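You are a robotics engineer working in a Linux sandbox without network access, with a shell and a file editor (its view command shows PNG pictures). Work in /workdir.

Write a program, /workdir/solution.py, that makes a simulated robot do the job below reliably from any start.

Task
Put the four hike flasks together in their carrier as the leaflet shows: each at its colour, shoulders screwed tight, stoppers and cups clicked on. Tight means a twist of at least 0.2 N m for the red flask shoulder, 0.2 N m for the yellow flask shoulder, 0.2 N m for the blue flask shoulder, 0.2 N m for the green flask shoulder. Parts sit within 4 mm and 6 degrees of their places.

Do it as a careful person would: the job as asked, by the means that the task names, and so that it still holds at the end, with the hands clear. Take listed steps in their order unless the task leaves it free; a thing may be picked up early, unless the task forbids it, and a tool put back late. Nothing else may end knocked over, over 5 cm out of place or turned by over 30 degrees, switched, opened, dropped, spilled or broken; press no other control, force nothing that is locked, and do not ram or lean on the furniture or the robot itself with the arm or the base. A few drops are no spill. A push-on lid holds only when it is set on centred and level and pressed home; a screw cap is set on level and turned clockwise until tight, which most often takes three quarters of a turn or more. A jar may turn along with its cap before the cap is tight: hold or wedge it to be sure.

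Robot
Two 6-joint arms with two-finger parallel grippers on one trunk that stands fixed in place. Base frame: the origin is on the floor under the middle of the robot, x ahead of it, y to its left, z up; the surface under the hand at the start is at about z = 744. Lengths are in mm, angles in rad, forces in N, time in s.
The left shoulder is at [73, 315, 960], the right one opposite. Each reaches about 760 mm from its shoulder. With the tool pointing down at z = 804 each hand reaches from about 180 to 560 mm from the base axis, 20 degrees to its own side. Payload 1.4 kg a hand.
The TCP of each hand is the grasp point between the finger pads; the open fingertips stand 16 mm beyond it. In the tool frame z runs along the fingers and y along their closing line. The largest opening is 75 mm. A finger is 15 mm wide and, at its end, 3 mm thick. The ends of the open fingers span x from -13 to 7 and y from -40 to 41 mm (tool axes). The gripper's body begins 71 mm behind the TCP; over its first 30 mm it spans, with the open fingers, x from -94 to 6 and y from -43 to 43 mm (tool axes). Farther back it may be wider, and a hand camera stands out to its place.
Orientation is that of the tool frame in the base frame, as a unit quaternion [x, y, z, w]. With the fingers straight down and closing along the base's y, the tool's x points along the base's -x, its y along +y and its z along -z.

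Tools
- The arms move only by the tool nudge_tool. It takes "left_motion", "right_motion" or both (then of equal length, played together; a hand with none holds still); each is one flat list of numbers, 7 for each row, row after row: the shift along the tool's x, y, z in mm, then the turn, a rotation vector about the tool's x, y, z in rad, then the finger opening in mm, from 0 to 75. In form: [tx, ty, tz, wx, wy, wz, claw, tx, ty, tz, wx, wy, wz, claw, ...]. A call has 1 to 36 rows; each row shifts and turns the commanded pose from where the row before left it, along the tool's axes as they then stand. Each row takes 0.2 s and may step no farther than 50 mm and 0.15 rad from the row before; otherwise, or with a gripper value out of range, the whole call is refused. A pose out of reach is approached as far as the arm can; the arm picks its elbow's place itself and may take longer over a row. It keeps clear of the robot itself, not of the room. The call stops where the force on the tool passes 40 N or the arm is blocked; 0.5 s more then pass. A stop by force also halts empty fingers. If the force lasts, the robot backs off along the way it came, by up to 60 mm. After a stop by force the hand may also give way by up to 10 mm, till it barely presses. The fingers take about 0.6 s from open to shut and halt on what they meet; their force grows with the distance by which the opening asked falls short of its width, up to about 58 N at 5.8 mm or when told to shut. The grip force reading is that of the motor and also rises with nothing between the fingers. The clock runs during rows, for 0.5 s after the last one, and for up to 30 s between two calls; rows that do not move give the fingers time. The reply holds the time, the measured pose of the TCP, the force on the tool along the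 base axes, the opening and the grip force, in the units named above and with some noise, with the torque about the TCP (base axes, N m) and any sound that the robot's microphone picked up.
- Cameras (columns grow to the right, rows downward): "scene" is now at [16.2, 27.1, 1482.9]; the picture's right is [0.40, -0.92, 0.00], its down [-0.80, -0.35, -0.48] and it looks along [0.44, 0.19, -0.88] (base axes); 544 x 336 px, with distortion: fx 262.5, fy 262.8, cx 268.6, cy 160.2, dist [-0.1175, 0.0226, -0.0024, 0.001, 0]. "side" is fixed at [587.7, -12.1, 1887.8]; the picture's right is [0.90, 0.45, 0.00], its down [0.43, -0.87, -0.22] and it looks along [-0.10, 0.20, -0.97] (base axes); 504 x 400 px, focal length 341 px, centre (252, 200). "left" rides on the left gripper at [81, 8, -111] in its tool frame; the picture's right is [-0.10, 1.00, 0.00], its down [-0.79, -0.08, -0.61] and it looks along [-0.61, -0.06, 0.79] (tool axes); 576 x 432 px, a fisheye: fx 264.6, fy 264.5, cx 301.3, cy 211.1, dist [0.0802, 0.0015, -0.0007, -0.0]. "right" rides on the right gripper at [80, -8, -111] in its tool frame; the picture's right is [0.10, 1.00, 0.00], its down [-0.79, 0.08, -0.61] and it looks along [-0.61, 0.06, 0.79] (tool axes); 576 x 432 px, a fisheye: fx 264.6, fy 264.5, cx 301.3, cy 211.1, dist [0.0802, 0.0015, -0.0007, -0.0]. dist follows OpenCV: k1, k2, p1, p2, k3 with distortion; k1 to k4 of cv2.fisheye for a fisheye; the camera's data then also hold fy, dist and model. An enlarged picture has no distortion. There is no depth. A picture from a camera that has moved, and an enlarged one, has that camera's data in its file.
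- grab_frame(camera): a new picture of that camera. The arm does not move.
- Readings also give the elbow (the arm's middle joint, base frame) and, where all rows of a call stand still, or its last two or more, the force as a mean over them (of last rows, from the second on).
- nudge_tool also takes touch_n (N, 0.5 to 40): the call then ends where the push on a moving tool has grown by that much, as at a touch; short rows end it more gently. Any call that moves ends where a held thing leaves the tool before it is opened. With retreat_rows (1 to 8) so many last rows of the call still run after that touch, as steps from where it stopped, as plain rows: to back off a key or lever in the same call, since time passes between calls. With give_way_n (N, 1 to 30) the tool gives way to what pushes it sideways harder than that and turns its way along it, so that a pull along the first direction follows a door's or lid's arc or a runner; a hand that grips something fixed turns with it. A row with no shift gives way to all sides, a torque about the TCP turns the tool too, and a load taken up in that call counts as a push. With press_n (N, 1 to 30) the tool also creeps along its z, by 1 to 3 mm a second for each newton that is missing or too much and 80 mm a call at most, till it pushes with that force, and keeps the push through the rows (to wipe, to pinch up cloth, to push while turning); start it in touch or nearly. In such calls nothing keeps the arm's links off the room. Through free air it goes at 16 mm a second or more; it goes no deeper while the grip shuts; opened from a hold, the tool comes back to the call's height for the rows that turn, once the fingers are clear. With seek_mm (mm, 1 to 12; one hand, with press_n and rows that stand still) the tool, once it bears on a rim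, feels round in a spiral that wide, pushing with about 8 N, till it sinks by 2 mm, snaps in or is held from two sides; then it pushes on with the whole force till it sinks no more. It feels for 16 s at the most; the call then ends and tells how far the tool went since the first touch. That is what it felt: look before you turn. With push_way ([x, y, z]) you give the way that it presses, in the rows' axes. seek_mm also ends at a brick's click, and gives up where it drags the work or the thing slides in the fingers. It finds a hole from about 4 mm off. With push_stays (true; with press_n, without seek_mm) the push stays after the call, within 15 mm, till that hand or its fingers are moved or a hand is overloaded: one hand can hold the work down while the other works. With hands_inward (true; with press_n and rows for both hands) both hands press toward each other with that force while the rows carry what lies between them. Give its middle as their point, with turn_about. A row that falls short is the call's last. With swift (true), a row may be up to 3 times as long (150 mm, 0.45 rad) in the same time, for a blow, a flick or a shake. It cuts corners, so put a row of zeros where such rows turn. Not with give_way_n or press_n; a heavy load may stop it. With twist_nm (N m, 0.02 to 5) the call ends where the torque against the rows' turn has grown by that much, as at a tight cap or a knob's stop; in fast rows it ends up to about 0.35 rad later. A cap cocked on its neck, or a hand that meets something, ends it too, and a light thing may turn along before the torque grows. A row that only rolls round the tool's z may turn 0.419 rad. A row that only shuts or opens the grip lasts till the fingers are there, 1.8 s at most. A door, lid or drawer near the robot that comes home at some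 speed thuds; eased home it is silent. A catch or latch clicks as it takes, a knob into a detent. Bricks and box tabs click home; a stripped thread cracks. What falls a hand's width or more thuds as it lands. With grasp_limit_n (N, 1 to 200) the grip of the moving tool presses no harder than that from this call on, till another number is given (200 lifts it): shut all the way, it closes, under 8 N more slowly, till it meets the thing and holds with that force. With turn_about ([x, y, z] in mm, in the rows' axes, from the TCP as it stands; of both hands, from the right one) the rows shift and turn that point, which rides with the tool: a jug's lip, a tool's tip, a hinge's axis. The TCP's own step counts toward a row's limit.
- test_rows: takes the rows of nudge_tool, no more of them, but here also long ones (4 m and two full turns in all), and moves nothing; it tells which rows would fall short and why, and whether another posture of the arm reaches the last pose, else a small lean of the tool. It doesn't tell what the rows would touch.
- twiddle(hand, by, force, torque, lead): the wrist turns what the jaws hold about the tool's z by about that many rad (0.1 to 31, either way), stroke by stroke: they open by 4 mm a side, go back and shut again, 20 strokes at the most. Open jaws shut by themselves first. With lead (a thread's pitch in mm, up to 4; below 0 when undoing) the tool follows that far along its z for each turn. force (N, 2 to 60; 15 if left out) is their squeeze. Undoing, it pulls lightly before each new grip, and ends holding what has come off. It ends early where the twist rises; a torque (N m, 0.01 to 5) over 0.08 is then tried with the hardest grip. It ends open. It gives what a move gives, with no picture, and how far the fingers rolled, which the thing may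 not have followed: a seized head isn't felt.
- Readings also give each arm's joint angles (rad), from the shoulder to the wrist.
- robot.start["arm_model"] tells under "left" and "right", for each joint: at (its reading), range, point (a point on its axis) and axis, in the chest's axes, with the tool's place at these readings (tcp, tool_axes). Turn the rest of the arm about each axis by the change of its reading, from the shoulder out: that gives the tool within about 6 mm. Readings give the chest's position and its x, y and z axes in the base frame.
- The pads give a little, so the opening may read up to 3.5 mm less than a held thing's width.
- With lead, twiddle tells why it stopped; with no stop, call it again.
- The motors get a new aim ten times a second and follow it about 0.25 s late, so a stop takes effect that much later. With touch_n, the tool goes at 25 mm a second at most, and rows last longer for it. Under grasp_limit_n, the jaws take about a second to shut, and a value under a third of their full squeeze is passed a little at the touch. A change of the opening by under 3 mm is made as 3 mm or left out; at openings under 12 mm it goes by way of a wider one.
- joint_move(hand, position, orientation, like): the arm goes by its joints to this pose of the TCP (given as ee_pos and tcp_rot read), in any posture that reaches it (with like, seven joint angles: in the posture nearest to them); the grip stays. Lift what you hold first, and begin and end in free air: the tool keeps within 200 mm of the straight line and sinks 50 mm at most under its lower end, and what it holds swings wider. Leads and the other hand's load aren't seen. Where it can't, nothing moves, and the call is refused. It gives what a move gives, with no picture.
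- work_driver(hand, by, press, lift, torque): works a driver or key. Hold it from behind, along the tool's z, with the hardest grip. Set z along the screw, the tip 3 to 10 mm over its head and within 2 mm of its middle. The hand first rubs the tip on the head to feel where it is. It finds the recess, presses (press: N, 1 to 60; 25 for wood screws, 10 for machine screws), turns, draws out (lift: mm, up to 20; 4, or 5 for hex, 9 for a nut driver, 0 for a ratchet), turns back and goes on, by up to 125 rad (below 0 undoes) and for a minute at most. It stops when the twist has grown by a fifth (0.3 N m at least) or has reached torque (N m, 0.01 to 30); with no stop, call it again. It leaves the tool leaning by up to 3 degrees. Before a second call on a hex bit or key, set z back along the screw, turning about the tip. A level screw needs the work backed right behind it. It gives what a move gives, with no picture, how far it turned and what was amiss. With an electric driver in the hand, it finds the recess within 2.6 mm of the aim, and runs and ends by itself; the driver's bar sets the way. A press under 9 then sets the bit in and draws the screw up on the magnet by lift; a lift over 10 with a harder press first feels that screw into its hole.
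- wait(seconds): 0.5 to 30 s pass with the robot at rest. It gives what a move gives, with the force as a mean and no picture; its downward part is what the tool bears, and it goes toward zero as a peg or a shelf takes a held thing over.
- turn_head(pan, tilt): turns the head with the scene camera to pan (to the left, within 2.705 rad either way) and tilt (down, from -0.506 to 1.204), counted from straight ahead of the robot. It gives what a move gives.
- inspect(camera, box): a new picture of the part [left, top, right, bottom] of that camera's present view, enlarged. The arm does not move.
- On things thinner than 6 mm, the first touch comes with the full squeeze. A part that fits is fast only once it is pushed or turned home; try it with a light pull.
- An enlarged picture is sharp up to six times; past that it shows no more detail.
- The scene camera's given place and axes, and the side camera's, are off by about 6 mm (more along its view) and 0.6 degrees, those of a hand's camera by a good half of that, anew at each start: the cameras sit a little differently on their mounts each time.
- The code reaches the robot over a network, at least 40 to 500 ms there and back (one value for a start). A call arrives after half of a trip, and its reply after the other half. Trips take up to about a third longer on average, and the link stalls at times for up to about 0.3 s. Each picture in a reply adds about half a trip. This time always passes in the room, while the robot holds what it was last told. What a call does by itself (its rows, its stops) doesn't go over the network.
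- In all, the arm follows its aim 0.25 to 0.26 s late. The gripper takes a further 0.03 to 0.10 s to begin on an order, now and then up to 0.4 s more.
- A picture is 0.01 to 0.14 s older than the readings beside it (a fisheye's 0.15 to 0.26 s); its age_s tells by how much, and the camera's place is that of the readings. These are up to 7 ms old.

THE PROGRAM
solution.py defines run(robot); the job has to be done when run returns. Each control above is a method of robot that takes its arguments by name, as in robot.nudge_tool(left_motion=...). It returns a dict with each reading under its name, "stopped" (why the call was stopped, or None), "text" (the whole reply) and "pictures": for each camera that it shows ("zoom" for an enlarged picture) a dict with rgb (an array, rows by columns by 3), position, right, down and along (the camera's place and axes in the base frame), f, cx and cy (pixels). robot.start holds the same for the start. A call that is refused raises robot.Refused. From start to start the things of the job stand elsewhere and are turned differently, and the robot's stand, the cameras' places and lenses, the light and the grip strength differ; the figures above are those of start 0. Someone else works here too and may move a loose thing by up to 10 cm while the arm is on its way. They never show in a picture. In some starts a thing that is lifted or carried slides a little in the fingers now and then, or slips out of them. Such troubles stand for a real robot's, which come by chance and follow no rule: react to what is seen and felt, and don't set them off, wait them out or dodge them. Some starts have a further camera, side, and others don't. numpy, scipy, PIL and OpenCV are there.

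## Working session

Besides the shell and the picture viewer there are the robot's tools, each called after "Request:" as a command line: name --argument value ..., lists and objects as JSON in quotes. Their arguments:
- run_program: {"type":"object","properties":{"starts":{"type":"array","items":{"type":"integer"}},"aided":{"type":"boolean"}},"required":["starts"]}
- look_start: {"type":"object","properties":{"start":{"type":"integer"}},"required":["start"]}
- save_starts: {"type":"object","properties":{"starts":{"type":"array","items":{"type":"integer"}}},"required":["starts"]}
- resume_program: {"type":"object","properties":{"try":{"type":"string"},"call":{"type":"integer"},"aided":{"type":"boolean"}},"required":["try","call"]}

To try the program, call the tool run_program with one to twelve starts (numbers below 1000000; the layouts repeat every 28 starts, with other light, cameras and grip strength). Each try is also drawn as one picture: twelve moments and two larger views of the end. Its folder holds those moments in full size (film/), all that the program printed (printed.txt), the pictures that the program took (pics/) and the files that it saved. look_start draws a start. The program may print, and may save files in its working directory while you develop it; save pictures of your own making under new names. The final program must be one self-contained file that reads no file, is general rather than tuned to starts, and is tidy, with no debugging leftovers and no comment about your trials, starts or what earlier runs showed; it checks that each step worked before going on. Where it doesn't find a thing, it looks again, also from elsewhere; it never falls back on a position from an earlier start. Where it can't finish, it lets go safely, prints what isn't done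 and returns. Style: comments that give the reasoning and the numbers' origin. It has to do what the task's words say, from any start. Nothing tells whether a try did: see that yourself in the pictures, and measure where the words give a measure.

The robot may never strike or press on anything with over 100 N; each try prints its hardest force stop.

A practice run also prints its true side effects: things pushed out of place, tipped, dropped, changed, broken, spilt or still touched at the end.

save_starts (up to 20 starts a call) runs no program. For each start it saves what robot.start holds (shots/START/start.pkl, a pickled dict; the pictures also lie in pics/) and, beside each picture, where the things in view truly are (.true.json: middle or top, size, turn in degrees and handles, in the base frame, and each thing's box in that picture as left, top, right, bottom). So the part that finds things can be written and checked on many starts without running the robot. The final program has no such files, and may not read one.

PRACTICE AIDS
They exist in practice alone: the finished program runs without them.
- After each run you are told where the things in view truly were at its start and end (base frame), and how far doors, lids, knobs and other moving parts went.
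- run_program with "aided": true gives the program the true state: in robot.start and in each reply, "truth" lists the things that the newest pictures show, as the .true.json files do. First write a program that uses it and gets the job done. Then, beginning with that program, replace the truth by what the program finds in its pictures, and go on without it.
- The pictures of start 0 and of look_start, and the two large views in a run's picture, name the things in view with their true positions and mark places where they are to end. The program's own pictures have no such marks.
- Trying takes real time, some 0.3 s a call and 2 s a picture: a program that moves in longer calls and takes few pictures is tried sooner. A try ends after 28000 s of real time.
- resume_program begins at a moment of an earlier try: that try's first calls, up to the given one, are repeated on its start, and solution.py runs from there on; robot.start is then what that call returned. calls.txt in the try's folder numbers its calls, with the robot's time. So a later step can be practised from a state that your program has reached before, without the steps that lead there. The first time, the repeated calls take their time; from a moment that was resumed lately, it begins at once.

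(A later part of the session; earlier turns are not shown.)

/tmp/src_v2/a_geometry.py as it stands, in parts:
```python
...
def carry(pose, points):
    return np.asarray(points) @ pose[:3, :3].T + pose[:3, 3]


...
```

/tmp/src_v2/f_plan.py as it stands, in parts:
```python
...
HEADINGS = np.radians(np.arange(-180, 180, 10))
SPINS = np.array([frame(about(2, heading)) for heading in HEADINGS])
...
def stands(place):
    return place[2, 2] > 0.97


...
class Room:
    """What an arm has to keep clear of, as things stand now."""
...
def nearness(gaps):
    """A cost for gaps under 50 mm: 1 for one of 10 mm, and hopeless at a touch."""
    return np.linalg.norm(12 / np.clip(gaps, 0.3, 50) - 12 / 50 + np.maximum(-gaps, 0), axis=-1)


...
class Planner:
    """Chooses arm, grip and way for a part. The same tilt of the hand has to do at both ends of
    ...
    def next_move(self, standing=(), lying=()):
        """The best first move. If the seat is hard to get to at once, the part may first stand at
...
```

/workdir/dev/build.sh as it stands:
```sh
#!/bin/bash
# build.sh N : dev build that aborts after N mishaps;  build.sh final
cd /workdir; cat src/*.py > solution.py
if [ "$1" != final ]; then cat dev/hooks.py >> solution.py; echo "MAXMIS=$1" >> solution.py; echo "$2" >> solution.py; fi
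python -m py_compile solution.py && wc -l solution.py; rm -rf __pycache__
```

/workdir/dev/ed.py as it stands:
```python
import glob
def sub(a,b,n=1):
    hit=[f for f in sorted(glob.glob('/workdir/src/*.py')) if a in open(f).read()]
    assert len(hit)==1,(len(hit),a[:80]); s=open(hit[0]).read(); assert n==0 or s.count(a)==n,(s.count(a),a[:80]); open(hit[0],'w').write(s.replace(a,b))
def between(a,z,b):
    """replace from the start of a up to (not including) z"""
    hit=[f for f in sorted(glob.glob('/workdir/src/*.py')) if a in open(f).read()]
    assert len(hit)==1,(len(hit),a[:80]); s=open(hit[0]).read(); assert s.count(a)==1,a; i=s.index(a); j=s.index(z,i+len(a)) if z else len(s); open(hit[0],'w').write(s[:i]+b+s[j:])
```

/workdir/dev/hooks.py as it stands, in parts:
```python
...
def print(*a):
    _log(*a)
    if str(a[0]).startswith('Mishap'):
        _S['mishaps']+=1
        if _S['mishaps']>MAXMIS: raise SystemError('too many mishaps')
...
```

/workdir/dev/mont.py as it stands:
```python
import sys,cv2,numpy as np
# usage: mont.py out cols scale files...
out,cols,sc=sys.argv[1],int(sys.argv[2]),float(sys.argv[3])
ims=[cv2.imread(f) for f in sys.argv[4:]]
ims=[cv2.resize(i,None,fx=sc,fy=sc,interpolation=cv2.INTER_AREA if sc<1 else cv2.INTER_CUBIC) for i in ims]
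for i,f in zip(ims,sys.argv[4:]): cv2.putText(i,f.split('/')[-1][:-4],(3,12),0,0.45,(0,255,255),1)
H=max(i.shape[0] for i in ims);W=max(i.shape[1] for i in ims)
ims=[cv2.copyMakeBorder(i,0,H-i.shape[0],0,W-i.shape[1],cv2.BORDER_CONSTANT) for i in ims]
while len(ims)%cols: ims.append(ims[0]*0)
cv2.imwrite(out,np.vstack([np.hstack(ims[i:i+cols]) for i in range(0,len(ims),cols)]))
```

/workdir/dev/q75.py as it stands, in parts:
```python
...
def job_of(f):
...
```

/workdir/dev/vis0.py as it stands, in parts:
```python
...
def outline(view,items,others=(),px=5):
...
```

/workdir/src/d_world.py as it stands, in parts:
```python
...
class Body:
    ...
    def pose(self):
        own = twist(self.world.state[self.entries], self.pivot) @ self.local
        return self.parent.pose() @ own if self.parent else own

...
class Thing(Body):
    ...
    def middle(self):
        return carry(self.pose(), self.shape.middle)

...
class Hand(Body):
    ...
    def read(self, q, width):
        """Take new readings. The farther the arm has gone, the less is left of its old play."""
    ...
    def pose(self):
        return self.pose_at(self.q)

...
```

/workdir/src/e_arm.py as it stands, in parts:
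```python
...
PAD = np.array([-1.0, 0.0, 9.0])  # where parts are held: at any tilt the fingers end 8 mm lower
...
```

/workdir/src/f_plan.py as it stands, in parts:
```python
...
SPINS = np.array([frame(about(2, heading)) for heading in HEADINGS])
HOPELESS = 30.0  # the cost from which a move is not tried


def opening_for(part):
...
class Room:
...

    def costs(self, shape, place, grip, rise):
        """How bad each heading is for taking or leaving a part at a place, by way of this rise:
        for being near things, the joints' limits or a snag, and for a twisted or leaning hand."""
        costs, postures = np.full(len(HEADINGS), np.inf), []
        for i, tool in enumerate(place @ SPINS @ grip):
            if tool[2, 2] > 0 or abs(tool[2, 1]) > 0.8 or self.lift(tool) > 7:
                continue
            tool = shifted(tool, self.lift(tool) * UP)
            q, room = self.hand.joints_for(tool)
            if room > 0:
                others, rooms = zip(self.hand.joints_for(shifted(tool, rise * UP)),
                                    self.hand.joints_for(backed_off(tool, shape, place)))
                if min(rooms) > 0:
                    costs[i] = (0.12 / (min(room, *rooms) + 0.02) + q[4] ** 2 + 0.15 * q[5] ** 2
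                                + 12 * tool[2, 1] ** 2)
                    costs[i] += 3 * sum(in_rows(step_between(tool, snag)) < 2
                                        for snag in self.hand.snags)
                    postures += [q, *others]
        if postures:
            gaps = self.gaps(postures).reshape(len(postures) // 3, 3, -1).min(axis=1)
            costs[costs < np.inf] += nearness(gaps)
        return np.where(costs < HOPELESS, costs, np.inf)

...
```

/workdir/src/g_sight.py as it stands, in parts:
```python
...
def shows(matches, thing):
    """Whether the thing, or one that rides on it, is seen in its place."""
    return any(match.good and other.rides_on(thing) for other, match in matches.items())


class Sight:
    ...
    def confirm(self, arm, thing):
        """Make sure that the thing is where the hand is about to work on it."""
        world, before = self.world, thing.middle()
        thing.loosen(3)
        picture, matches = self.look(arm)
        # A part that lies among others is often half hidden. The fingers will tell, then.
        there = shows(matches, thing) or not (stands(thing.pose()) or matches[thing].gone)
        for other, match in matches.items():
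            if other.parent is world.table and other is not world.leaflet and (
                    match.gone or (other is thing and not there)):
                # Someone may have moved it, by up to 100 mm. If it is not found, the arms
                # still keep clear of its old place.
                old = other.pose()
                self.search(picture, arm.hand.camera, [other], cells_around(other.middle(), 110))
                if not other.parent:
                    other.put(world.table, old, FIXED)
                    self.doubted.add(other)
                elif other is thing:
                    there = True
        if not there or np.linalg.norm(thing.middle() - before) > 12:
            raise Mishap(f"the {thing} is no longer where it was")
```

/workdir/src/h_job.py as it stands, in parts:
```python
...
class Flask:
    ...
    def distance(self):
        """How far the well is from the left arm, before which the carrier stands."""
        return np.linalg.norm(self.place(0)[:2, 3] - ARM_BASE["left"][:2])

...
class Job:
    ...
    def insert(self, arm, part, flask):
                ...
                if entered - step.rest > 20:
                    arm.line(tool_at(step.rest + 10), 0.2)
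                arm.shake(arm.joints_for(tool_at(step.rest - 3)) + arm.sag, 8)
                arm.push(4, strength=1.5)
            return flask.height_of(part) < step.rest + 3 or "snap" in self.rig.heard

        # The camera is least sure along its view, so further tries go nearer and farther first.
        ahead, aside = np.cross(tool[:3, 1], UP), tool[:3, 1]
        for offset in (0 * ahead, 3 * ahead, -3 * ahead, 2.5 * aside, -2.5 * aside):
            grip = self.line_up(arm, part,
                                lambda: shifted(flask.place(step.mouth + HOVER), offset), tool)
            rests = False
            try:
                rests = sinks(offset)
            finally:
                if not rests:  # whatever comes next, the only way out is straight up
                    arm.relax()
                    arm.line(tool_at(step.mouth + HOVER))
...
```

Request:
run_program --starts '[75,103]' --aided true

```text
start 75: the program ran to its end; ended at 2261 s after 850 calls; force stops 0; side effects: none; picture: runs/057_start75/film.png
truly, at the start (base frame, mm): flask carrier middle [642.0, 168.0, 757.0], turned 98.0 degrees; red flask case middle [735.0, 553.0, 799.0], turned 115.0 degrees; flask liner middle [524.0, -225.0, 810.0], turned 28.0 degrees; yellow flask case middle [501.0, 334.0, 799.0], turned 10.0 degrees; flask liner middle [691.0, -200.0, 810.0], turned 72.0 degrees; blue flask case middle [497.0, 485.0, 799.0], turned -123.0 degrees; flask liner middle [699.0, -313.0, 810.0], turned -155.0 degrees; green flask case middle [601.0, 484.0, 799.0], turned -123.0 degrees; flask liner middle [488.0, -13.0, 810.0], turned -139.0 degrees; red flask shoulder middle [359.0, 408.0, 757.0], turned -84.0 degrees; flask stopper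 middle [482.0, 257.0, 752.0], turned -92.0 degrees; red flask cup middle [452.0, -328.0, 760.0], turned 55.0 degrees; yellow flask shoulder middle [358.0, 231.0, 757.0], turned -1.0 degrees; flask stopper middle [461.0, 203.0, 752.0], turned 121.0 degrees; yellow flask cup middle [372.0, -127.0, 760.0], turned -134.0 degrees; blue flask shoulder middle [467.0, 584.0, 757.0], turned -98.0 degrees
truly, at the end (base frame, mm): flask carrier middle [641.0, 168.0, 757.0], turned 97.0 degrees; red flask case middle [646.0, 47.0, 806.0], turned -20.0 degrees; flask liner middle [638.0, 127.0, 822.0], turned -90.0 degrees; yellow flask case middle [637.0, 127.0, 806.0], turned -151.0 degrees; flask liner middle [691.0, -200.0, 810.0], turned 72.0 degrees; blue flask case middle [497.0, 485.0, 799.0], turned -123.0 degrees; flask liner middle [699.0, -313.0, 810.0], turned -155.0 degrees; green flask case middle [601.0, 484.0, 799.0], turned -123.0 degrees; flask liner middle [645.0, 48.0, 822.0], turned 105.0 degrees; red flask shoulder middle [646.0, 47.0, 877.0], turned 96.0 degrees; flask stopper middle [638.0, 127.0, 896.0], turned -112.0 degrees; red flask cup middle [646.0, 47.0, 898.0], turned 95.0 degrees; yellow flask shoulder middle [637.0, 127.0, 877.0], turned -122.0 degrees; flask stopper middle [645.0, 48.0, 896.0], turned 75.0 degrees; yellow flask cup middle [637.0, 127.0, 898.0], turned -92.0 degrees; blue flask shoulder middle [467.0, 584.0, 757.0], turned -98.0 degrees
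[5, 5] mishaps 2 real 1947 cpu 160 MB 849 1 1 2

start 103: the program ran to its end; ended at 1972 s after 882 calls; force stops 0; side effects: none; picture: runs/057_start103/film.png
truly, at the start (base frame, mm): flask carrier middle [642.0, 168.0, 769.0], turned 98.0 degrees; red flask case middle [735.0, 553.0, 812.0], turned 115.0 degrees; flask liner middle [524.0, -225.0, 822.0], turned 28.0 degrees; yellow flask case middle [500.0, 334.0, 812.0], turned 10.0 degrees; flask liner middle [691.0, -200.0, 822.0], turned 72.0 degrees; blue flask case middle [497.0, 485.0, 812.0], turned -123.0 degrees; flask liner middle [699.0, -313.0, 822.0], turned -155.0 degrees; green flask case middle [601.0, 484.0, 812.0], turned -123.0 degrees; flask liner middle [488.0, -13.0, 822.0], turned -139.0 degrees; red flask shoulder middle [359.0, 408.0, 769.0], turned -84.0 degrees; flask stopper middle [482.0, 257.0, 764.0], turned -92.0 degrees; red flask cup middle [452.0, -328.0, 773.0], turned 55.0 degrees; yellow flask shoulder middle [358.0, 231.0, 769.0], turned -1.0 degrees; flask stopper middle [461.0, 203.0, 764.0], turned 121.0 degrees; yellow flask cup middle [372.0, -127.0, 773.0], turned -134.0 degrees; blue flask shoulder middle [467.0, 584.0, 769.0], turned -98.0 degrees
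truly, at the end (base frame, mm): flask carrier middle [641.0, 168.0, 769.0], turned 97.0 degrees; red flask case middle [646.0, 47.0, 819.0], turned -8.0 degrees; flask liner middle [636.0, 128.0, 834.0], turned -61.0 degrees; yellow flask case middle [635.0, 128.0, 819.0], turned -130.0 degrees; flask liner middle [691.0, -200.0, 822.0], turned 72.0 degrees; blue flask case middle [497.0, 485.0, 812.0], turned -123.0 degrees; flask liner middle [699.0, -313.0, 822.0], turned -155.0 degrees; green flask case middle [601.0, 484.0, 812.0], turned -123.0 degrees; flask liner middle [646.0, 47.0, 834.0], turned 106.0 degrees; red flask shoulder middle [646.0, 47.0, 889.0], turned 103.0 degrees; flask stopper middle [636.0, 128.0, 908.0], turned -79.0 degrees; red flask cup middle [646.0, 47.0, 910.0], turned 85.0 degrees; yellow flask shoulder middle [635.0, 128.0, 889.0], turned -94.0 degrees; flask stopper middle [646.0, 47.0, 908.0], turned 68.0 degrees; yellow flask cup middle [635.0, 128.0, 910.0], turned -99.0 degrees; blue flask shoulder middle [467.0, 584.0, 769.0], turned -98.0 degrees
[5, 5] mishaps 3 real 1864 cpu 171 MB 834 1 1 2
```

```bash
cd /workdir; for s in 75 103; do grep -E "MOVE|FREE|Mishap|FLIP|DONE|TEXT|tight|push [123]" runs/057_start$s/log.txt | cut -c1-150; done
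```

```text
49/128 MOVE red case -> [440.   50.  737.5] left tilt 1.2 cost 9.6 real 106
68/184   TRUE MOVE (1, 'red flask case') [444.0, 48.0, 801.0] -> [449.0, 46.0, 799.0] 0
70/187 DONE red case red case est[445.  48. 800.] err[-4.5  1.8  1.1] tilt 0.0/0
70/187 MOVE red case -> red left tilt 0.8 cost 2.7 real 148
102/277 DONE red case TRUE rel well [ 0.   0.  -0.6] tilt 0
102/277 MOVE yellow case -> yellow left tilt 0.7 cost 2.1 real 225
128/348 DONE yellow case TRUE rel well [ 0.   0.  -0.6] tilt 0
128/348 MOVE liner -> red left tilt 1.0 cost 6.1 real 288
164/446 DONE liner TRUE rel well [-1.   0.   5.2] tilt 0
164/446 MOVE liner -> yellow left tilt 1.1 cost 7.9 real 392
199/550 DONE liner TRUE rel well [-1.   0.   5.2] tilt 0
199/550 MOVE red shoulder -> red left tilt 0.8 cost 15.1 real 493
388/1050 The red shoulder is tightened with 0.54 N m.
392/1057 DONE red shoulder TRUE rel well [  0.   0. 113.] tilt 0
392/1057 MOVE yellow shoulder -> yellow left tilt 0.7 cost 11.1 real 924
414/1125   TRUE MOVE (2, 'flask liner') [638.0, 126.0, 822.0] -> [633.0, 127.0, 823.0] 2
577/1543 The yellow shoulder is tightened with 0.55 N m.
581/1550 DONE yellow shoulder TRUE rel well [  0.   0. 113.] tilt 0
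581/1550 MOVE stopper -> red left tilt 0.9 cost 6.5 real 1322
584/1558 Mishap: the stopper is no longer where it was.
634/1659   FREE 26 12 stopper est[481. 127. 751.]  tilt 1.3 4.84/1 0.18/93 0.0/90
680/1774   FREE 46 9 stopper est[481. 127. 749.]  tilt 0.2 5.54/0 -0.1/70 -0.12/90
680/1774 MOVE stopper -> red left tilt 0.9 cost 6.8 real 1489
683/1790 Mishap: the stopper is no longer where it was.
698/1809 MOVE stopper -> red left tilt 0.9 cost 6.9 real 1513
723/1894   push 12 [ 7.4 -4.5] TRUE rel well [ -1.    2.  137.9] tilt 1
724/1898   TEXT nudge_tool ['heard: snap']
724/1898   push 19 [ 7.4 -6.5] TRUE rel well [ -1.    1.  136.9] tilt 1
728/1905 DONE stopper TRUE rel well [ -1.    0.  136.9] tilt 0
728/1905 MOVE stopper -> yellow left tilt 0.7 cost 3.5 real 1628
754/1982   push 12 [ 0.2 -2.8] TRUE rel well [  2.    0.  138.9] tilt 1
755/1987   push 19 [ 1.7 -4.2] TRUE rel well [  2.    0.  138.9] tilt 1
756/1991   push 25 [ 2.6 -4.4] TRUE rel well [  2.    0.  137.9] tilt 2
757/1996   push 30 [ 2.6 -4.7] TRUE rel well [  2.    0.  137.9] tilt 2
758/2002   TEXT nudge_tool ['heard: snap']
758/2002   push 34 [ 3.9 -6.2] TRUE rel well [ -1.   -1.  136.9] tilt 1
762/2008 DONE stopper TRUE rel well [  1.    0.  136.9] tilt 0
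762/2008 MOVE red cup -> red right tilt 1.0 cost 10.1 real 1739
801/2134   push 12 [ 4.4 -5.5] TRUE rel well [  0.    0.  131.5] tilt 0
802/2139   TEXT nudge_tool ['heard: snap']
802/2139   push 19 [ 7.1 -8.5] TRUE rel well [  0.    0.  130.5] tilt 0
806/2146 DONE red cup TRUE rel well [  0.    0.  130.5] tilt 0
806/2146 MOVE yellow cup -> yellow left tilt 0.8 cost 5.0 real 1854
832/2230   push 12 [ 3.9 -3. ] TRUE rel well [  0.    0.  131.5] tilt 0
833/2234   TEXT nudge_tool ['heard: snap']
833/2234   push 19 [ 4.4 -5.6] TRUE rel well [  0.    0.  130.5] tilt 0
837/2241 DONE yellow cup TRUE rel well [  0.    0.  130.5] tilt 0
49/108 MOVE red case -> [440.   50.  747.6] left tilt 1.2 cost 9.6 real 96
71/161 DONE red case red case est[445.  46. 810.] err[-2.1 -0.6 -1.7] tilt 0.0/0
71/161 MOVE red case -> red left tilt 0.8 cost 2.8 real 135
115/271 DONE red case TRUE rel well [0.  0.  0.4] tilt 0
115/271 MOVE yellow case -> yellow left tilt 0.7 cost 2.1 real 248
142/332 DONE yellow case TRUE rel well [0.  0.  0.4] tilt 0
142/332 MOVE liner -> red left tilt 1.0 cost 6.2 real 310
170/395   TRUE MOVE (1, 'red flask case') [646.0, 47.0, 819.0] -> [642.0, 49.0, 821.0] 6
171/399   TRUE MOVE (1, 'red flask case') [642.0, 49.0, 821.0] -> [646.0, 47.0, 819.0] 1
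177/413 DONE liner TRUE rel well [-1.   0.   5.2] tilt 0
177/413 MOVE liner -> yellow left tilt 1.0 cost 7.8 real 404
208/490 DONE liner TRUE rel well [-1.   0.   5.2] tilt 0
208/490 MOVE red shoulder -> red left tilt 0.8 cost 17.7 real 493
387/889 The red shoulder is tightened with 0.60 N m.
391/895 DONE red shoulder TRUE rel well [  0.   0. 113.] tilt 0
391/895 MOVE yellow shoulder -> yellow left tilt 0.8 cost 11.8 real 871
455/1054   TRUE MOVE (12, 'yellow flask shoulder') [636.0, 123.0, 894.0] -> [637.0, 127.0, 894.0] 0
482/1114   TRUE MOVE (12, 'yellow flask shoulder') [636.0, 123.0, 893.0] -> [637.0, 127.0, 892.0] 0
546/1252 The yellow shoulder is tightened with 0.47 N m.
550/1258 DONE yellow shoulder TRUE rel well [  0.   0. 113.] tilt 0
550/1258 MOVE stopper -> red left tilt 0.9 cost 6.6 real 1203
553/1265 Mishap: the stopper is no longer where it was.
603/1346   FREE 26 12 stopper est[481. 125. 761.]  tilt 1.9 6.38/2 3.42/42 1.11/67
649/1442   FREE 46 9 stopper est[481. 127. 761.]  tilt 0.3 7.06/0 -0.1/90 -0.11/161
649/1442 MOVE stopper -> red left tilt 0.9 cost 7.0 real 1353
679/1522   TRUE MOVE (9, 'red flask shoulder') [647.0, 49.0, 889.0] -> [650.0, 45.0, 890.0] 2
682/1529   TRUE MOVE (9, 'red flask shoulder') [651.0, 44.0, 890.0] -> [646.0, 48.0, 889.0] 0
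706/1585 Mishap: the stopper does not go into the red flask.
734/1628 MOVE stopper -> red left tilt 0.9 cost 6.3 real 1522
736/1640   TRUE MOVE (10, 'flask stopper') [482.0, 257.0, 764.0] -> [429.0, 226.0, 764.0] 0
738/1641 Mishap: the stopper is no longer where it was.
752/1656 MOVE stopper -> red left tilt 0.9 cost 6.4 real 1570
776/1722   TEXT nudge_tool ['heard: snap']
776/1722   push 12 [ 7.8 -6. ] TRUE rel well [  0.    0.  136.9] tilt 1
780/1727 DONE stopper TRUE rel well [  0.   -1.  136.9] tilt 0
780/1727 MOVE stopper -> yellow left tilt 0.7 cost 4.3 real 1639
804/1790   TEXT nudge_tool ['heard: snap']
804/1790   push 12 [ 4.6 -4.5] TRUE rel well [ -1.   -1.  136.9] tilt 1
808/1795 DONE stopper TRUE rel well [  0.    0.  136.9] tilt 0
808/1795 MOVE red cup -> red right tilt 1.0 cost 10.2 real 1701
833/1866   push 12 [ 5.5 -4.7] TRUE rel well [ -2.    0.  131.5] tilt 1
834/1870   TEXT nudge_tool ['heard: snap']
834/1870   push 19 [ 6.6 -7.6] TRUE rel well [  0.    0.  130.5] tilt 0
838/1876 DONE red cup TRUE rel well [  0.    0.  130.5] tilt 0
838/1876 MOVE yellow cup -> yellow left tilt 0.8 cost 5.1 real 1781
864/1949   push 12 [ 5.8 -3.4] TRUE rel well [ -1.    2.  132.5] tilt 1
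865/1953   TEXT nudge_tool ['heard: snap']
865/1953   push 19 [ 4. -6.] TRUE rel well [  0.    0.  130.5] tilt 0
869/1959 DONE yellow cup TRUE rel well [  0.    0.  130.5] tilt 0
```

```bash
cd /workdir; grep -A4 -E "^(581|680|698)/.* MOVE" runs/057_start75/log.txt | cut -c1-160; python dev/mont.py /tmp/m.png 2 1 runs/057_start75/v0584.jpg runs/057_start75/v0683.jpg runs/057_start75/v0701.jpg runs/057_start103/v0553.jpg
```

```text
581/1550 MOVE stopper -> red left tilt 0.9 cost 6.5 real 1322
584/1558   look 11/14 stopper est[481. 128. 752.]  tilt 0.0
584/1558 Mishap: the stopper is no longer where it was.
599/1576   look 17/21
602/1591   look 11/14
--
680/1774 MOVE stopper -> red left tilt 0.9 cost 6.8 real 1489
683/1790   look 11/12 stopper est[481. 127. 749.]  tilt 0.2
683/1790 Mishap: the stopper is no longer where it was.
698/1809   look 19/22 stopper est[506.  67. 749.]  tilt 0.0
698/1809 MOVE stopper -> red left tilt 0.9 cost 6.9 real 1513
702/1828   look 11/14 stopper est[457. 202. 750.] err[-4.3 -0.7 -2.3] tilt 0.0/0
704/1837   settle x2 [-0.   0.1  1.1] [-2.  1. -4.  2. -0. -0.]
706/1843   settle x1 [-1.3 -1.5 -1.6] [ 2. -2. -5.  1. -2.  2.]
707/1843   look 9/10 stopper est[456. 202. 750.] err[-5.2 -1.1 -2.3] tilt 0.0/0[ WARN:0@0.026] global loadsave.cpp:275 findDecoder imread_('runs/057_start75/v0701.jpg'): can't open/read file: check file path/integrity
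Traceback (most recent call last):
  File "/workdir/dev/mont.py", line 5, in <module>
    ims=[cv2.resize(i,None,fx=sc,fy=sc,interpolation=cv2.INTER_AREA if sc<1 else cv2.INTER_CUBIC) for i in ims]
         ~~~~~~~~~~^^^^^^^^^^^^^^^^^^^^^^^^^^^^^^^^^^^^^^^^^^^^^^^^^^^^^^^^^^^^^^^^^^^^^^^^^^^^^^
cv2.error: OpenCV(4.12.0) /io/opencv/modules/imgproc/src/resize.cpp:4208: error: (-215:Assertion failed) !ssize.empty() in function 'resize'
```

View /tmp/m.png

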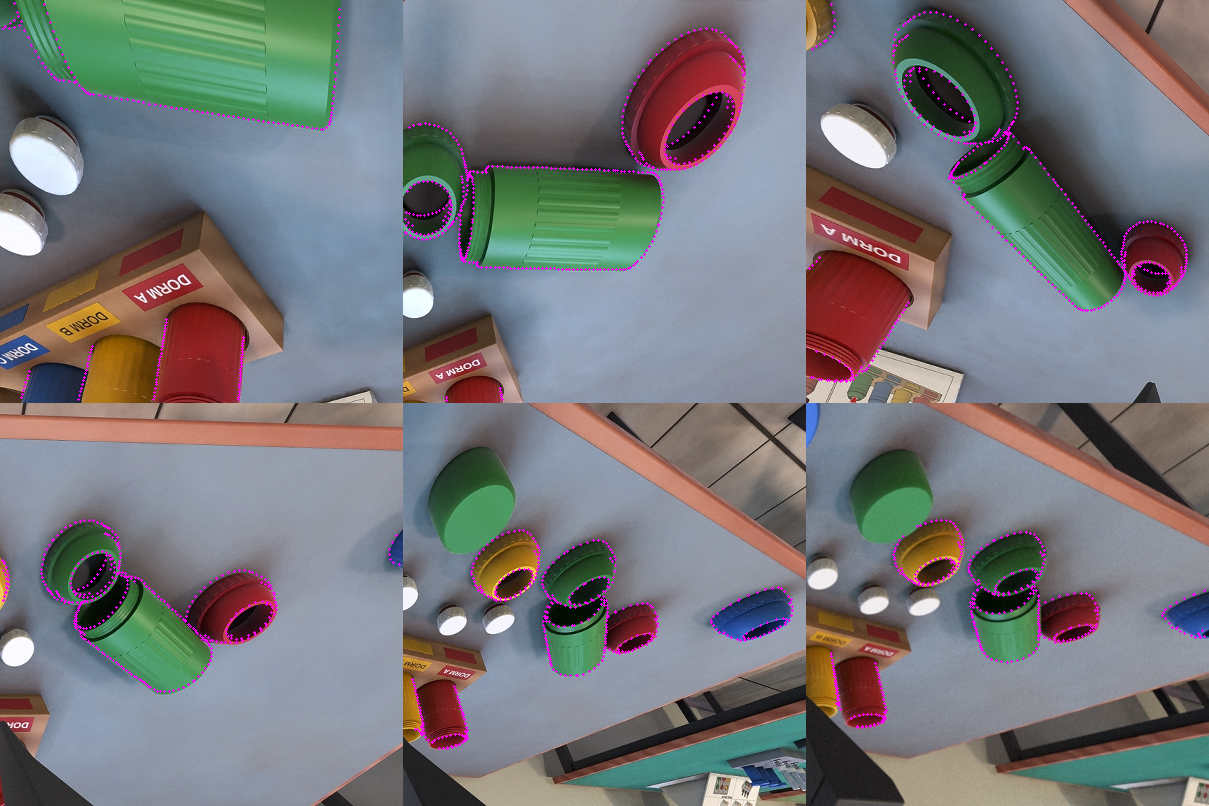

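```bash
cd /workdir; python dev/mont.py /tmp/m.png 2 1 runs/057_start75/v0584.jpg runs/057_start75/v0683.jpg runs/057_start75/v0702.jpg runs/057_start103/v0553.jpg
```

```text
(no output)
```

View /tmp/m.png

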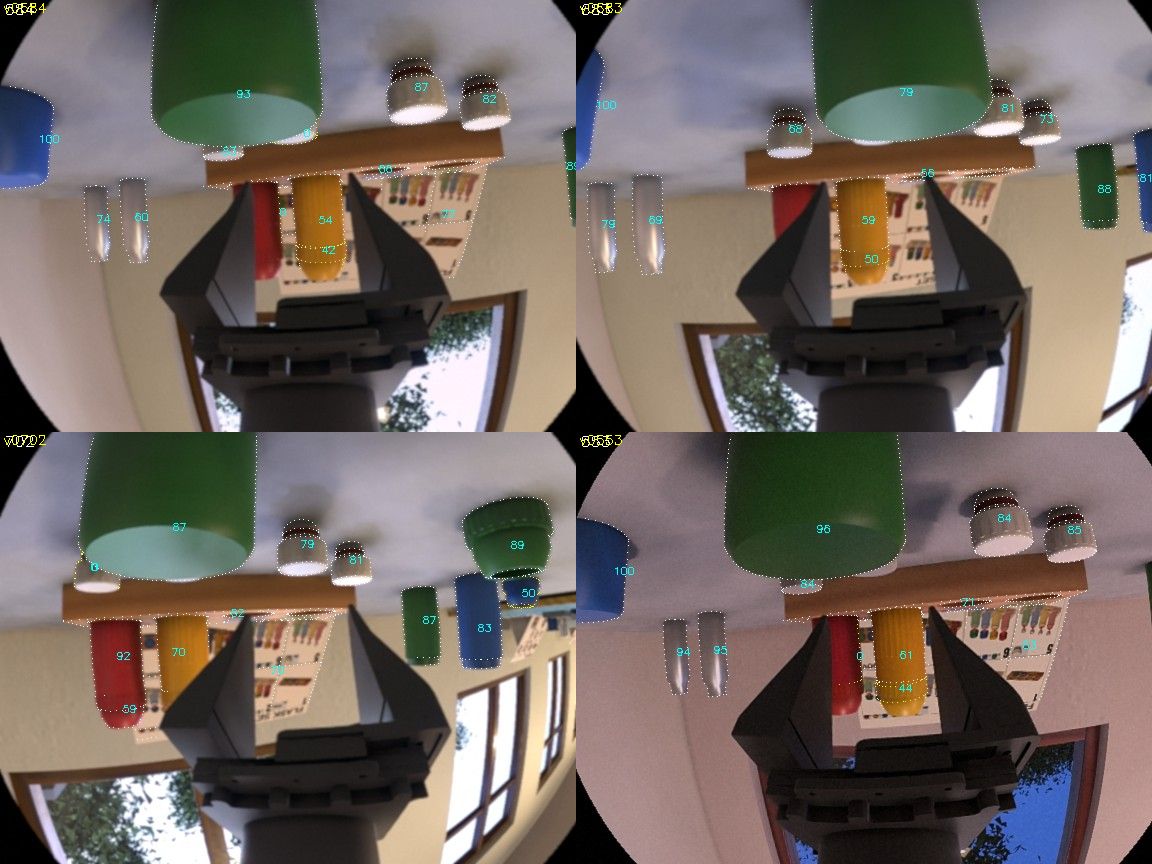

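```bash
cd /workdir; awk -F/ '$1>=649 && $1<=706' runs/057_start103/log.txt | cut -c1-160
```

```text
649/1442   look 7/7
649/1442   FREE 46 9 stopper est[481. 127. 761.]  tilt 0.3 7.06/0 -0.1/90 -0.11/161
649/1442 MOVE stopper -> red left tilt 0.9 cost 7.0 real 1353
652/1458   look 12/12 stopper est[457. 201. 762.] err[-3.9 -2.4 -2.4] tilt 0.0/0
653/1462   settle x1 [ 1.5 -1.4  3.5] [-2. -4. -7.  6. -2.  0.]
655/1467   settle x1 [ 0.5 -1.6  1. ] [ 1. -2. -3. -1. -1.  2.]
656/1467   look 9/9 stopper est[456. 200. 762.] err[-5.4 -2.6 -2.4] tilt 0.0/0
657/1471   settle x1 [-0.2 -0.1  0.2] [ 1. -1. -4. -1. -3. -0.]
658/1473   closed 30.0 pad in part [-0.2 -0.1 27.7] stopper est[456. 201. 762.] err[-5.3 -2.5 -2.5] tilt 0.1/0
662/1480   look 6/6 stopper:0.69 stopper est[643.  45. 960.] err[-4.7  0.4 -4.3] tilt 0.8/1
663/1480   look 6/6 stopper:0.69 stopper est[643.  46. 960.] err[-5.1  0.8 -4.4] tilt 1.4/1
667/1493   settle x3 [-0.2  0.6 -0.8] [ -0. -14.  -8.  -1.  -3.   1.]
668/1493   look 6/6 stopper:0.68 stopper est[644.  47. 930.] err[-6.9  1.  -3.8] tilt 0.7/1
669/1496   settle x1 [ 1.  -0.   1.2] [  0. -16.  -2.  -4.   0.   0.]
670/1496   look 6/6 stopper:0.65 stopper est[646.  47. 933.] err[-6.8  0.8 -3.8] tilt 0.2/2
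670/1496   lined stopper TRUE rel well [  6.   -3.  165.9] tilt 2
672/1506   push 4 [ 1.4 11.6] TRUE rel well [  4.   -3.  150.9] tilt 3
675/1509   look 6/6 stopper:0.66 stopper est[645.  47. 937.] err[-6.9  0.7 -3.5] tilt 0.5/3
677/1516   settle x2 [0.1 0.3 0.9] [-2.  2. -8. -2. -3. -1.]
678/1516   look 6/6 stopper:0.66 stopper est[648.  46. 932.] err[-7.4  1.4 -3.8] tilt 0.2/3
678/1516   lined stopper TRUE rel well [  8.   -4.  164.9] tilt 3
679/1522   TRUE MOVE (9, 'red flask shoulder') [647.0, 49.0, 889.0] -> [650.0, 45.0, 890.0] 2
680/1526   push 4 [10.5 13.6] TRUE rel well [ 13.   -6.  152.9] tilt 5
682/1529   TRUE MOVE (9, 'red flask shoulder') [651.0, 44.0, 890.0] -> [646.0, 48.0, 889.0] 0
683/1529   look 6/6 stopper:0.58 stopper est[644.  45. 922.] err[-6.6  1.6 -4.2] tilt 0.8/2
686/1538   settle x2 [ 0.3 -0.4  0.9] [ -0. -11.  -7.  -1.  -4.  -3.]
687/1538   look 6/6 stopper:0.61 stopper est[642.  48. 933.] err[-7.1  1.7 -4.2] tilt 0.2/3
687/1538   lined stopper TRUE rel well [  3.   -2.  165.9] tilt 3
689/1547   push 4 [ 1.  11.3] TRUE rel well [  5.   -2.  150.9] tilt 4
692/1550   look 6/6 stopper:0.69 stopper est[645.  45. 942.] err[-6.   1.8 -3.9] tilt 1.0/4
694/1556   settle x1 [-0.2  0.   4.3] [ 0. -4. -8. -2. -2. -3.]
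695/1556   look 6/6 stopper:0.66 stopper est[645.  49. 936.] err[-7.2  1.1 -4.2] tilt 0.2/3
695/1556   lined stopper TRUE rel well [  6.    1.  168.9] tilt 3
697/1565   push 4 [ 5.2 13.5] TRUE rel well [  9.   -2.  152.9] tilt 5
700/1568   look 6/6 stopper:0.70 stopper est[646.  47. 932.] err[-7.1  1.4 -3.9] tilt 0.2/3
701/1572   settle x1 [ 0.4  0.7 -0.6] [-0. -5. -7. -3. -1. -5.]
702/1572   look 6/6 stopper:0.75 stopper est[643.  44. 931.] err[-6.8  0.8 -3.8] tilt 0.2/3
702/1572   lined stopper TRUE rel well [  4.   -4.  163.9] tilt 3
704/1582   push 4 [ 5.1 13.5] TRUE rel well [  5.   -7.  152.9] tilt 5
706/1585 Mishap: the stopper does not go into the red flask.
```

```bash
cd /workdir; awk -F/ '$1>=752 && $1<=780' runs/057_start103/log.txt | grep -E "look|lined" | cut -c1-160; grep -h "lined" runs/057_start*/log.txt runs/056_start47/log.txt| cut -c1-80; python dev/mont.py /tmp/m.png 2 1.2 runs/057_start103/v0663.jpg runs/057_start103/v0670.jpg
```

```text
752/1656   look 19/21 stopper est[426. 226. 761.] err[-3.   0.3 -3. ] tilt 0.0/0
755/1668   look 14/15 stopper est[491. 351. 761.] err[-2.7  0.8 -2.6] tilt 0.0/0
761/1684   look 8/9 stopper est[491. 351. 761.] err[-2.9  1.2 -2.6] tilt 0.0/0
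766/1694   look 7/7 stopper:0.72 stopper est[642.  45. 961.] err[-3.4 -0.6 -4.7] tilt 0.3/1
767/1694   look 7/7 stopper:0.70 stopper est[642.  46. 961.] err[-3.4 -0.4 -4.7] tilt 0.4/1
770/1700   look 7/7 stopper:0.56 stopper est[643.  44. 933.] err[-5.   0.3 -4.4] tilt 0.6/0
772/1704   look 7/7 stopper:0.58 stopper est[644.  44. 930.] err[-4.9  1.  -5.2] tilt 0.5/1
772/1704   lined stopper TRUE rel well [  3.   -4.  163.9] tilt 1
780/1727   look 7/7 stopper est[644.  46. 904.] err[-3.5 -0.4 -4.3] tilt 0.0/0
66/150   lined case TRUE rel well [-208.8    4.2    2.4] tilt 1
96/215   lined case TRUE rel well [-2.8  0.2 41.4] tilt 0
107/247   lined case TRUE rel well [ 2.3 -1.7 48.4] tilt 1
135/312   lined case TRUE rel well [-0.9 -0.1 44.4] tilt 0
168/385   lined liner TRUE rel well [ -4.    1.  135.2] tilt 1
200/466   lined liner TRUE rel well [ -5.    0.  136.2] tilt 1
227/536   lined shoulder TRUE rel well [ -1.  -1. 166.] tilt 1
413/946   lined shoulder TRUE rel well [ -3.  -1. 164.] tilt 1
423/976   lined shoulder TRUE rel well [  0.   0. 168.] tilt 1
670/1496   lined stopper TRUE rel well [  6.   -3.  165.9] tilt 2
678/1516   lined stopper TRUE rel well [  8.   -4.  164.9] tilt 3
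687/1538   lined stopper TRUE rel well [  3.   -2.  165.9] tilt 3
695/1556   lined stopper TRUE rel well [  6.    1.  168.9] tilt 3
702/1572   lined stopper TRUE rel well [  4.   -4.  163.9] tilt 3
715/1604   lined stopper TRUE rel well [-157.   302.     2.9] tilt 3
772/1704   lined stopper TRUE rel well [  3.   -4.  163.9] tilt 1
800/1771   lined stopper TRUE rel well [  1.    1.  165.9] tilt 1
828/1845   lined cup TRUE rel well [  0.   -1.  179.5] tilt 1
859/1929   lined cup TRUE rel well [ -1.    1.  181.5] tilt 0
65/174   lined case TRUE rel well [-208.8    3.2    3.4] tilt 2
94/250   lined case TRUE rel well [-1.8  0.2 46.4] tilt 1
121/324   lined case TRUE rel well [-0.7 -1.  41.4] tilt 1
156/419   lined liner TRUE rel well [ -1.   -1.  135.2] tilt 0
191/522   lined liner TRUE rel well [ -3.    3.  138.2] tilt 1
218/603   lined shoulder TRUE rel well [ -2.   0. 161.] tilt 1
411/1109   lined shoulder TRUE rel well [ -3.   1. 158.] tilt 1
718/1869   lined stopper TRUE rel well [  2.   -1.  161.9] tilt 1
750/1962   lined stopper TRUE rel well [  1.   -1.  168.9] tilt 1
796/2112   lined cup TRUE rel well [  1.    1.  180.5] tilt 0
827/2208   lined cup TRUE rel well [  1.    1.  179.5] tilt 0
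66/154   lined case TRUE rel well [-209.8    3.2    3.4] tilt 1
97/225   lined case TRUE rel well [-1.8  1.2 44.4] tilt 1
113/269   lined case TRUE rel well [ 0.2  0.2 43.4] tilt 1
148/350   lined liner TRUE rel well [ -5.    2.  139.2] tilt 1
176/424   lined shoulder TRUE rel well [ -4.  -1. 161.] tilt 0
686/1423   lined stopper TRUE rel well [  3.    0.  164.9] tilt 2
716/1504   lined cup TRUE rel well [  2.   -1.  177.5] tilt 0
```

View /tmp/m.png

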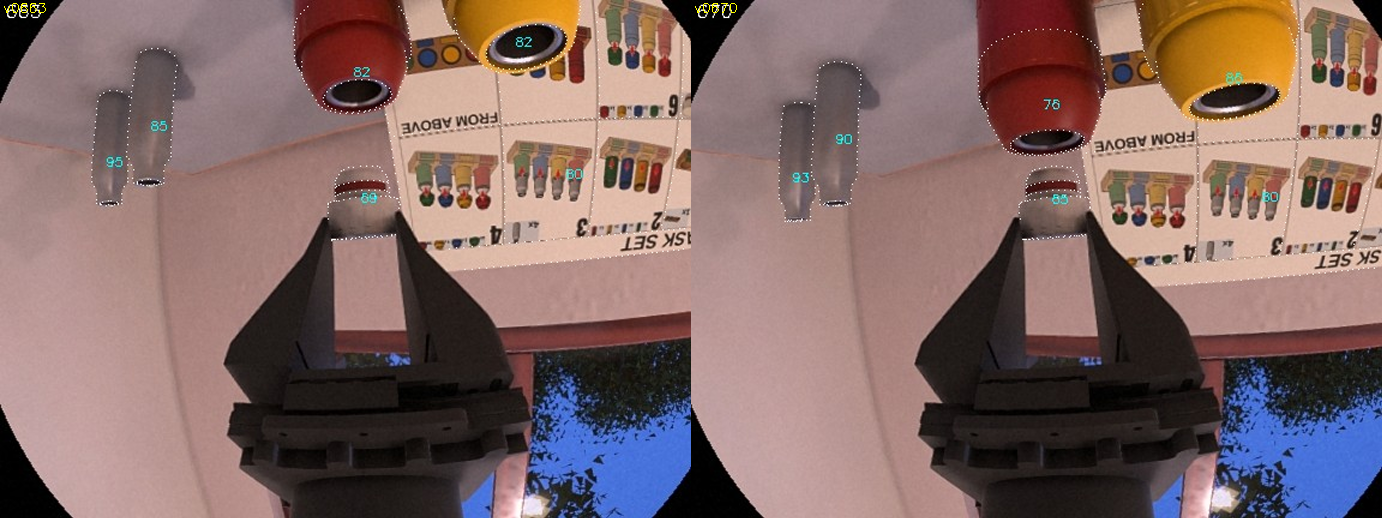

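```bash
cd /workdir; python - <<'E'
exec(open('dev/ed.py').read())
sub("""        for offset in (0 * ahead, 3 * ahead, -3 * ahead, 2.5 * aside, -2.5 * aside):
""","""        for offset in (*np.outer((0, 3, -3, 6, -6), ahead), 2.5 * aside, -2.5 * aside):
""")
sub("""HOPELESS = 30.0  # the cost from which a move is not tried
""","""HOPELESS = 30.0  # the cost from which a move is not tried
SIGHT_LINE = np.linspace((81, 0, -111), PAD, 8)  # from a hand's camera to its pads
""")
sub("""    def costs(self, shape, place, grip, rise):
        \"\"\"How bad each heading is for taking or leaving a part at a place, by way of this rise:
        for being near things, the joints' limits or a snag, and for a twisted or leaning hand.\"\"\"
        costs, postures = np.full(len(HEADINGS), np.inf), []
        for i, tool in enumerate(place @ SPINS @ grip):
""","""    def blindness(self, tools):
        \"\"\"How much things block the hand's view of its pads at each pose, from 0 to 1.\"\"\"
        lines = np.array([carry(tool, SIGHT_LINE) for tool in tools])
        gaps = [shape.distance(carry(back, lines)) for shape, back in self.solids]
        return np.clip(1 - np.min(gaps, axis=(0, 2)) / 12, 0, 1)

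    def costs(self, shape, place, grip, rise):
        \"\"\"How bad each heading is for taking or leaving a part at a place, by way of this rise:
        for being near things, the joints' limits or a snag, for a twisted or leaning hand, and
        for a blocked view.\"\"\"
        costs, tools, postures = np.full(len(HEADINGS), np.inf), place @ SPINS @ grip, []
        for i, tool in enumerate(tools):
""")
sub("""            costs[costs < np.inf] += nearness(gaps)
""","""            costs[costs < np.inf] += nearness(gaps) + 5 * self.blindness(tools[costs < np.inf])
""")
sub("""        # A part that lies among others is often half hidden. The fingers will tell, then.
        there = shows(matches, thing) or not (stands(thing.pose()) or matches[thing].gone)
""","""        # If a part is half hidden or lies among others, the fingers will have to tell.
        plain = stands(thing.pose()) and matches[thing].outline.share > 0.4
        there = shows(matches, thing) or not (plain or matches[thing].gone)
""")
E
cat > /tmp/q.py <<'E'
__name__='x'; exec(open('dev/q75.py').read())
j=job_of('runs/057_start75/state0581.pkl'); w=j.world; fl=j.flasks[0]
for p in w.parts[12:16]:
    t0=time.time(); m=Planner(j.rig.arms,p,fl).next_move(); print(p.middle(),m.cost,m.arm and (m.arm.side,Room(m.arm.hand,55,[p]).blindness([m.tool]),m.tool[:3,2]),time.time()-t0)
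E
python /tmp/q.py; grep -n "def review" -A16 src/g_sight.py | tail -8
```

```text
[508.04  67.77 751.98] 6.809405368572168 ('left', array([0.]), array([ 0.78,  0.04, -0.62])) 0.37038516998291016
[480.06 257.57 752.08] 7.074941233853615 ('left', array([0.]), array([ 0.37, -0.69, -0.62])) 0.30517101287841797
[459.28 203.55 752.2 ] 6.85690220210466 ('left', array([0.]), array([ 0.74, -0.26, -0.62])) 0.3407766819000244
[480.66 128.36 752.31] 8.287388175656822 ('left', array([0.1]), array([ 0.7 , -0.35, -0.62])) 0.3616800308227539
47-                match.accept()
48-                self.calibrated.add(camera)
49-            elif camera not in self.calibrated:
50-                break
51-        return matches
52-
53-    def look(self, arm):
54-        """Look through a hand's camera. Gives the picture and each thing's match with it."""
```

```bash
cd /workdir; python - <<'E'
exec(open('dev/ed.py').read())
sub("""        plain = stands(thing.pose()) and matches[thing].outline.share > 0.4
        there = shows(matches, thing) or not (plain or matches[thing].gone)
""","""        there = shows(matches, thing) or thing in matches and not matches[thing].gone and (
            matches[thing].outline.share < 0.4 or not stands(thing.pose()))
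""")
E
awk 'length>100' src/*.py; dev/build.sh final; cp solution.py /tmp/final_v3.py; rm -rf /tmp/src_v3; cp -r src /tmp/src_v3; df -h /workdir | tail -1
```

```text
2094 solution.py
/dev/vda        252G   13G   70G  15% /
```

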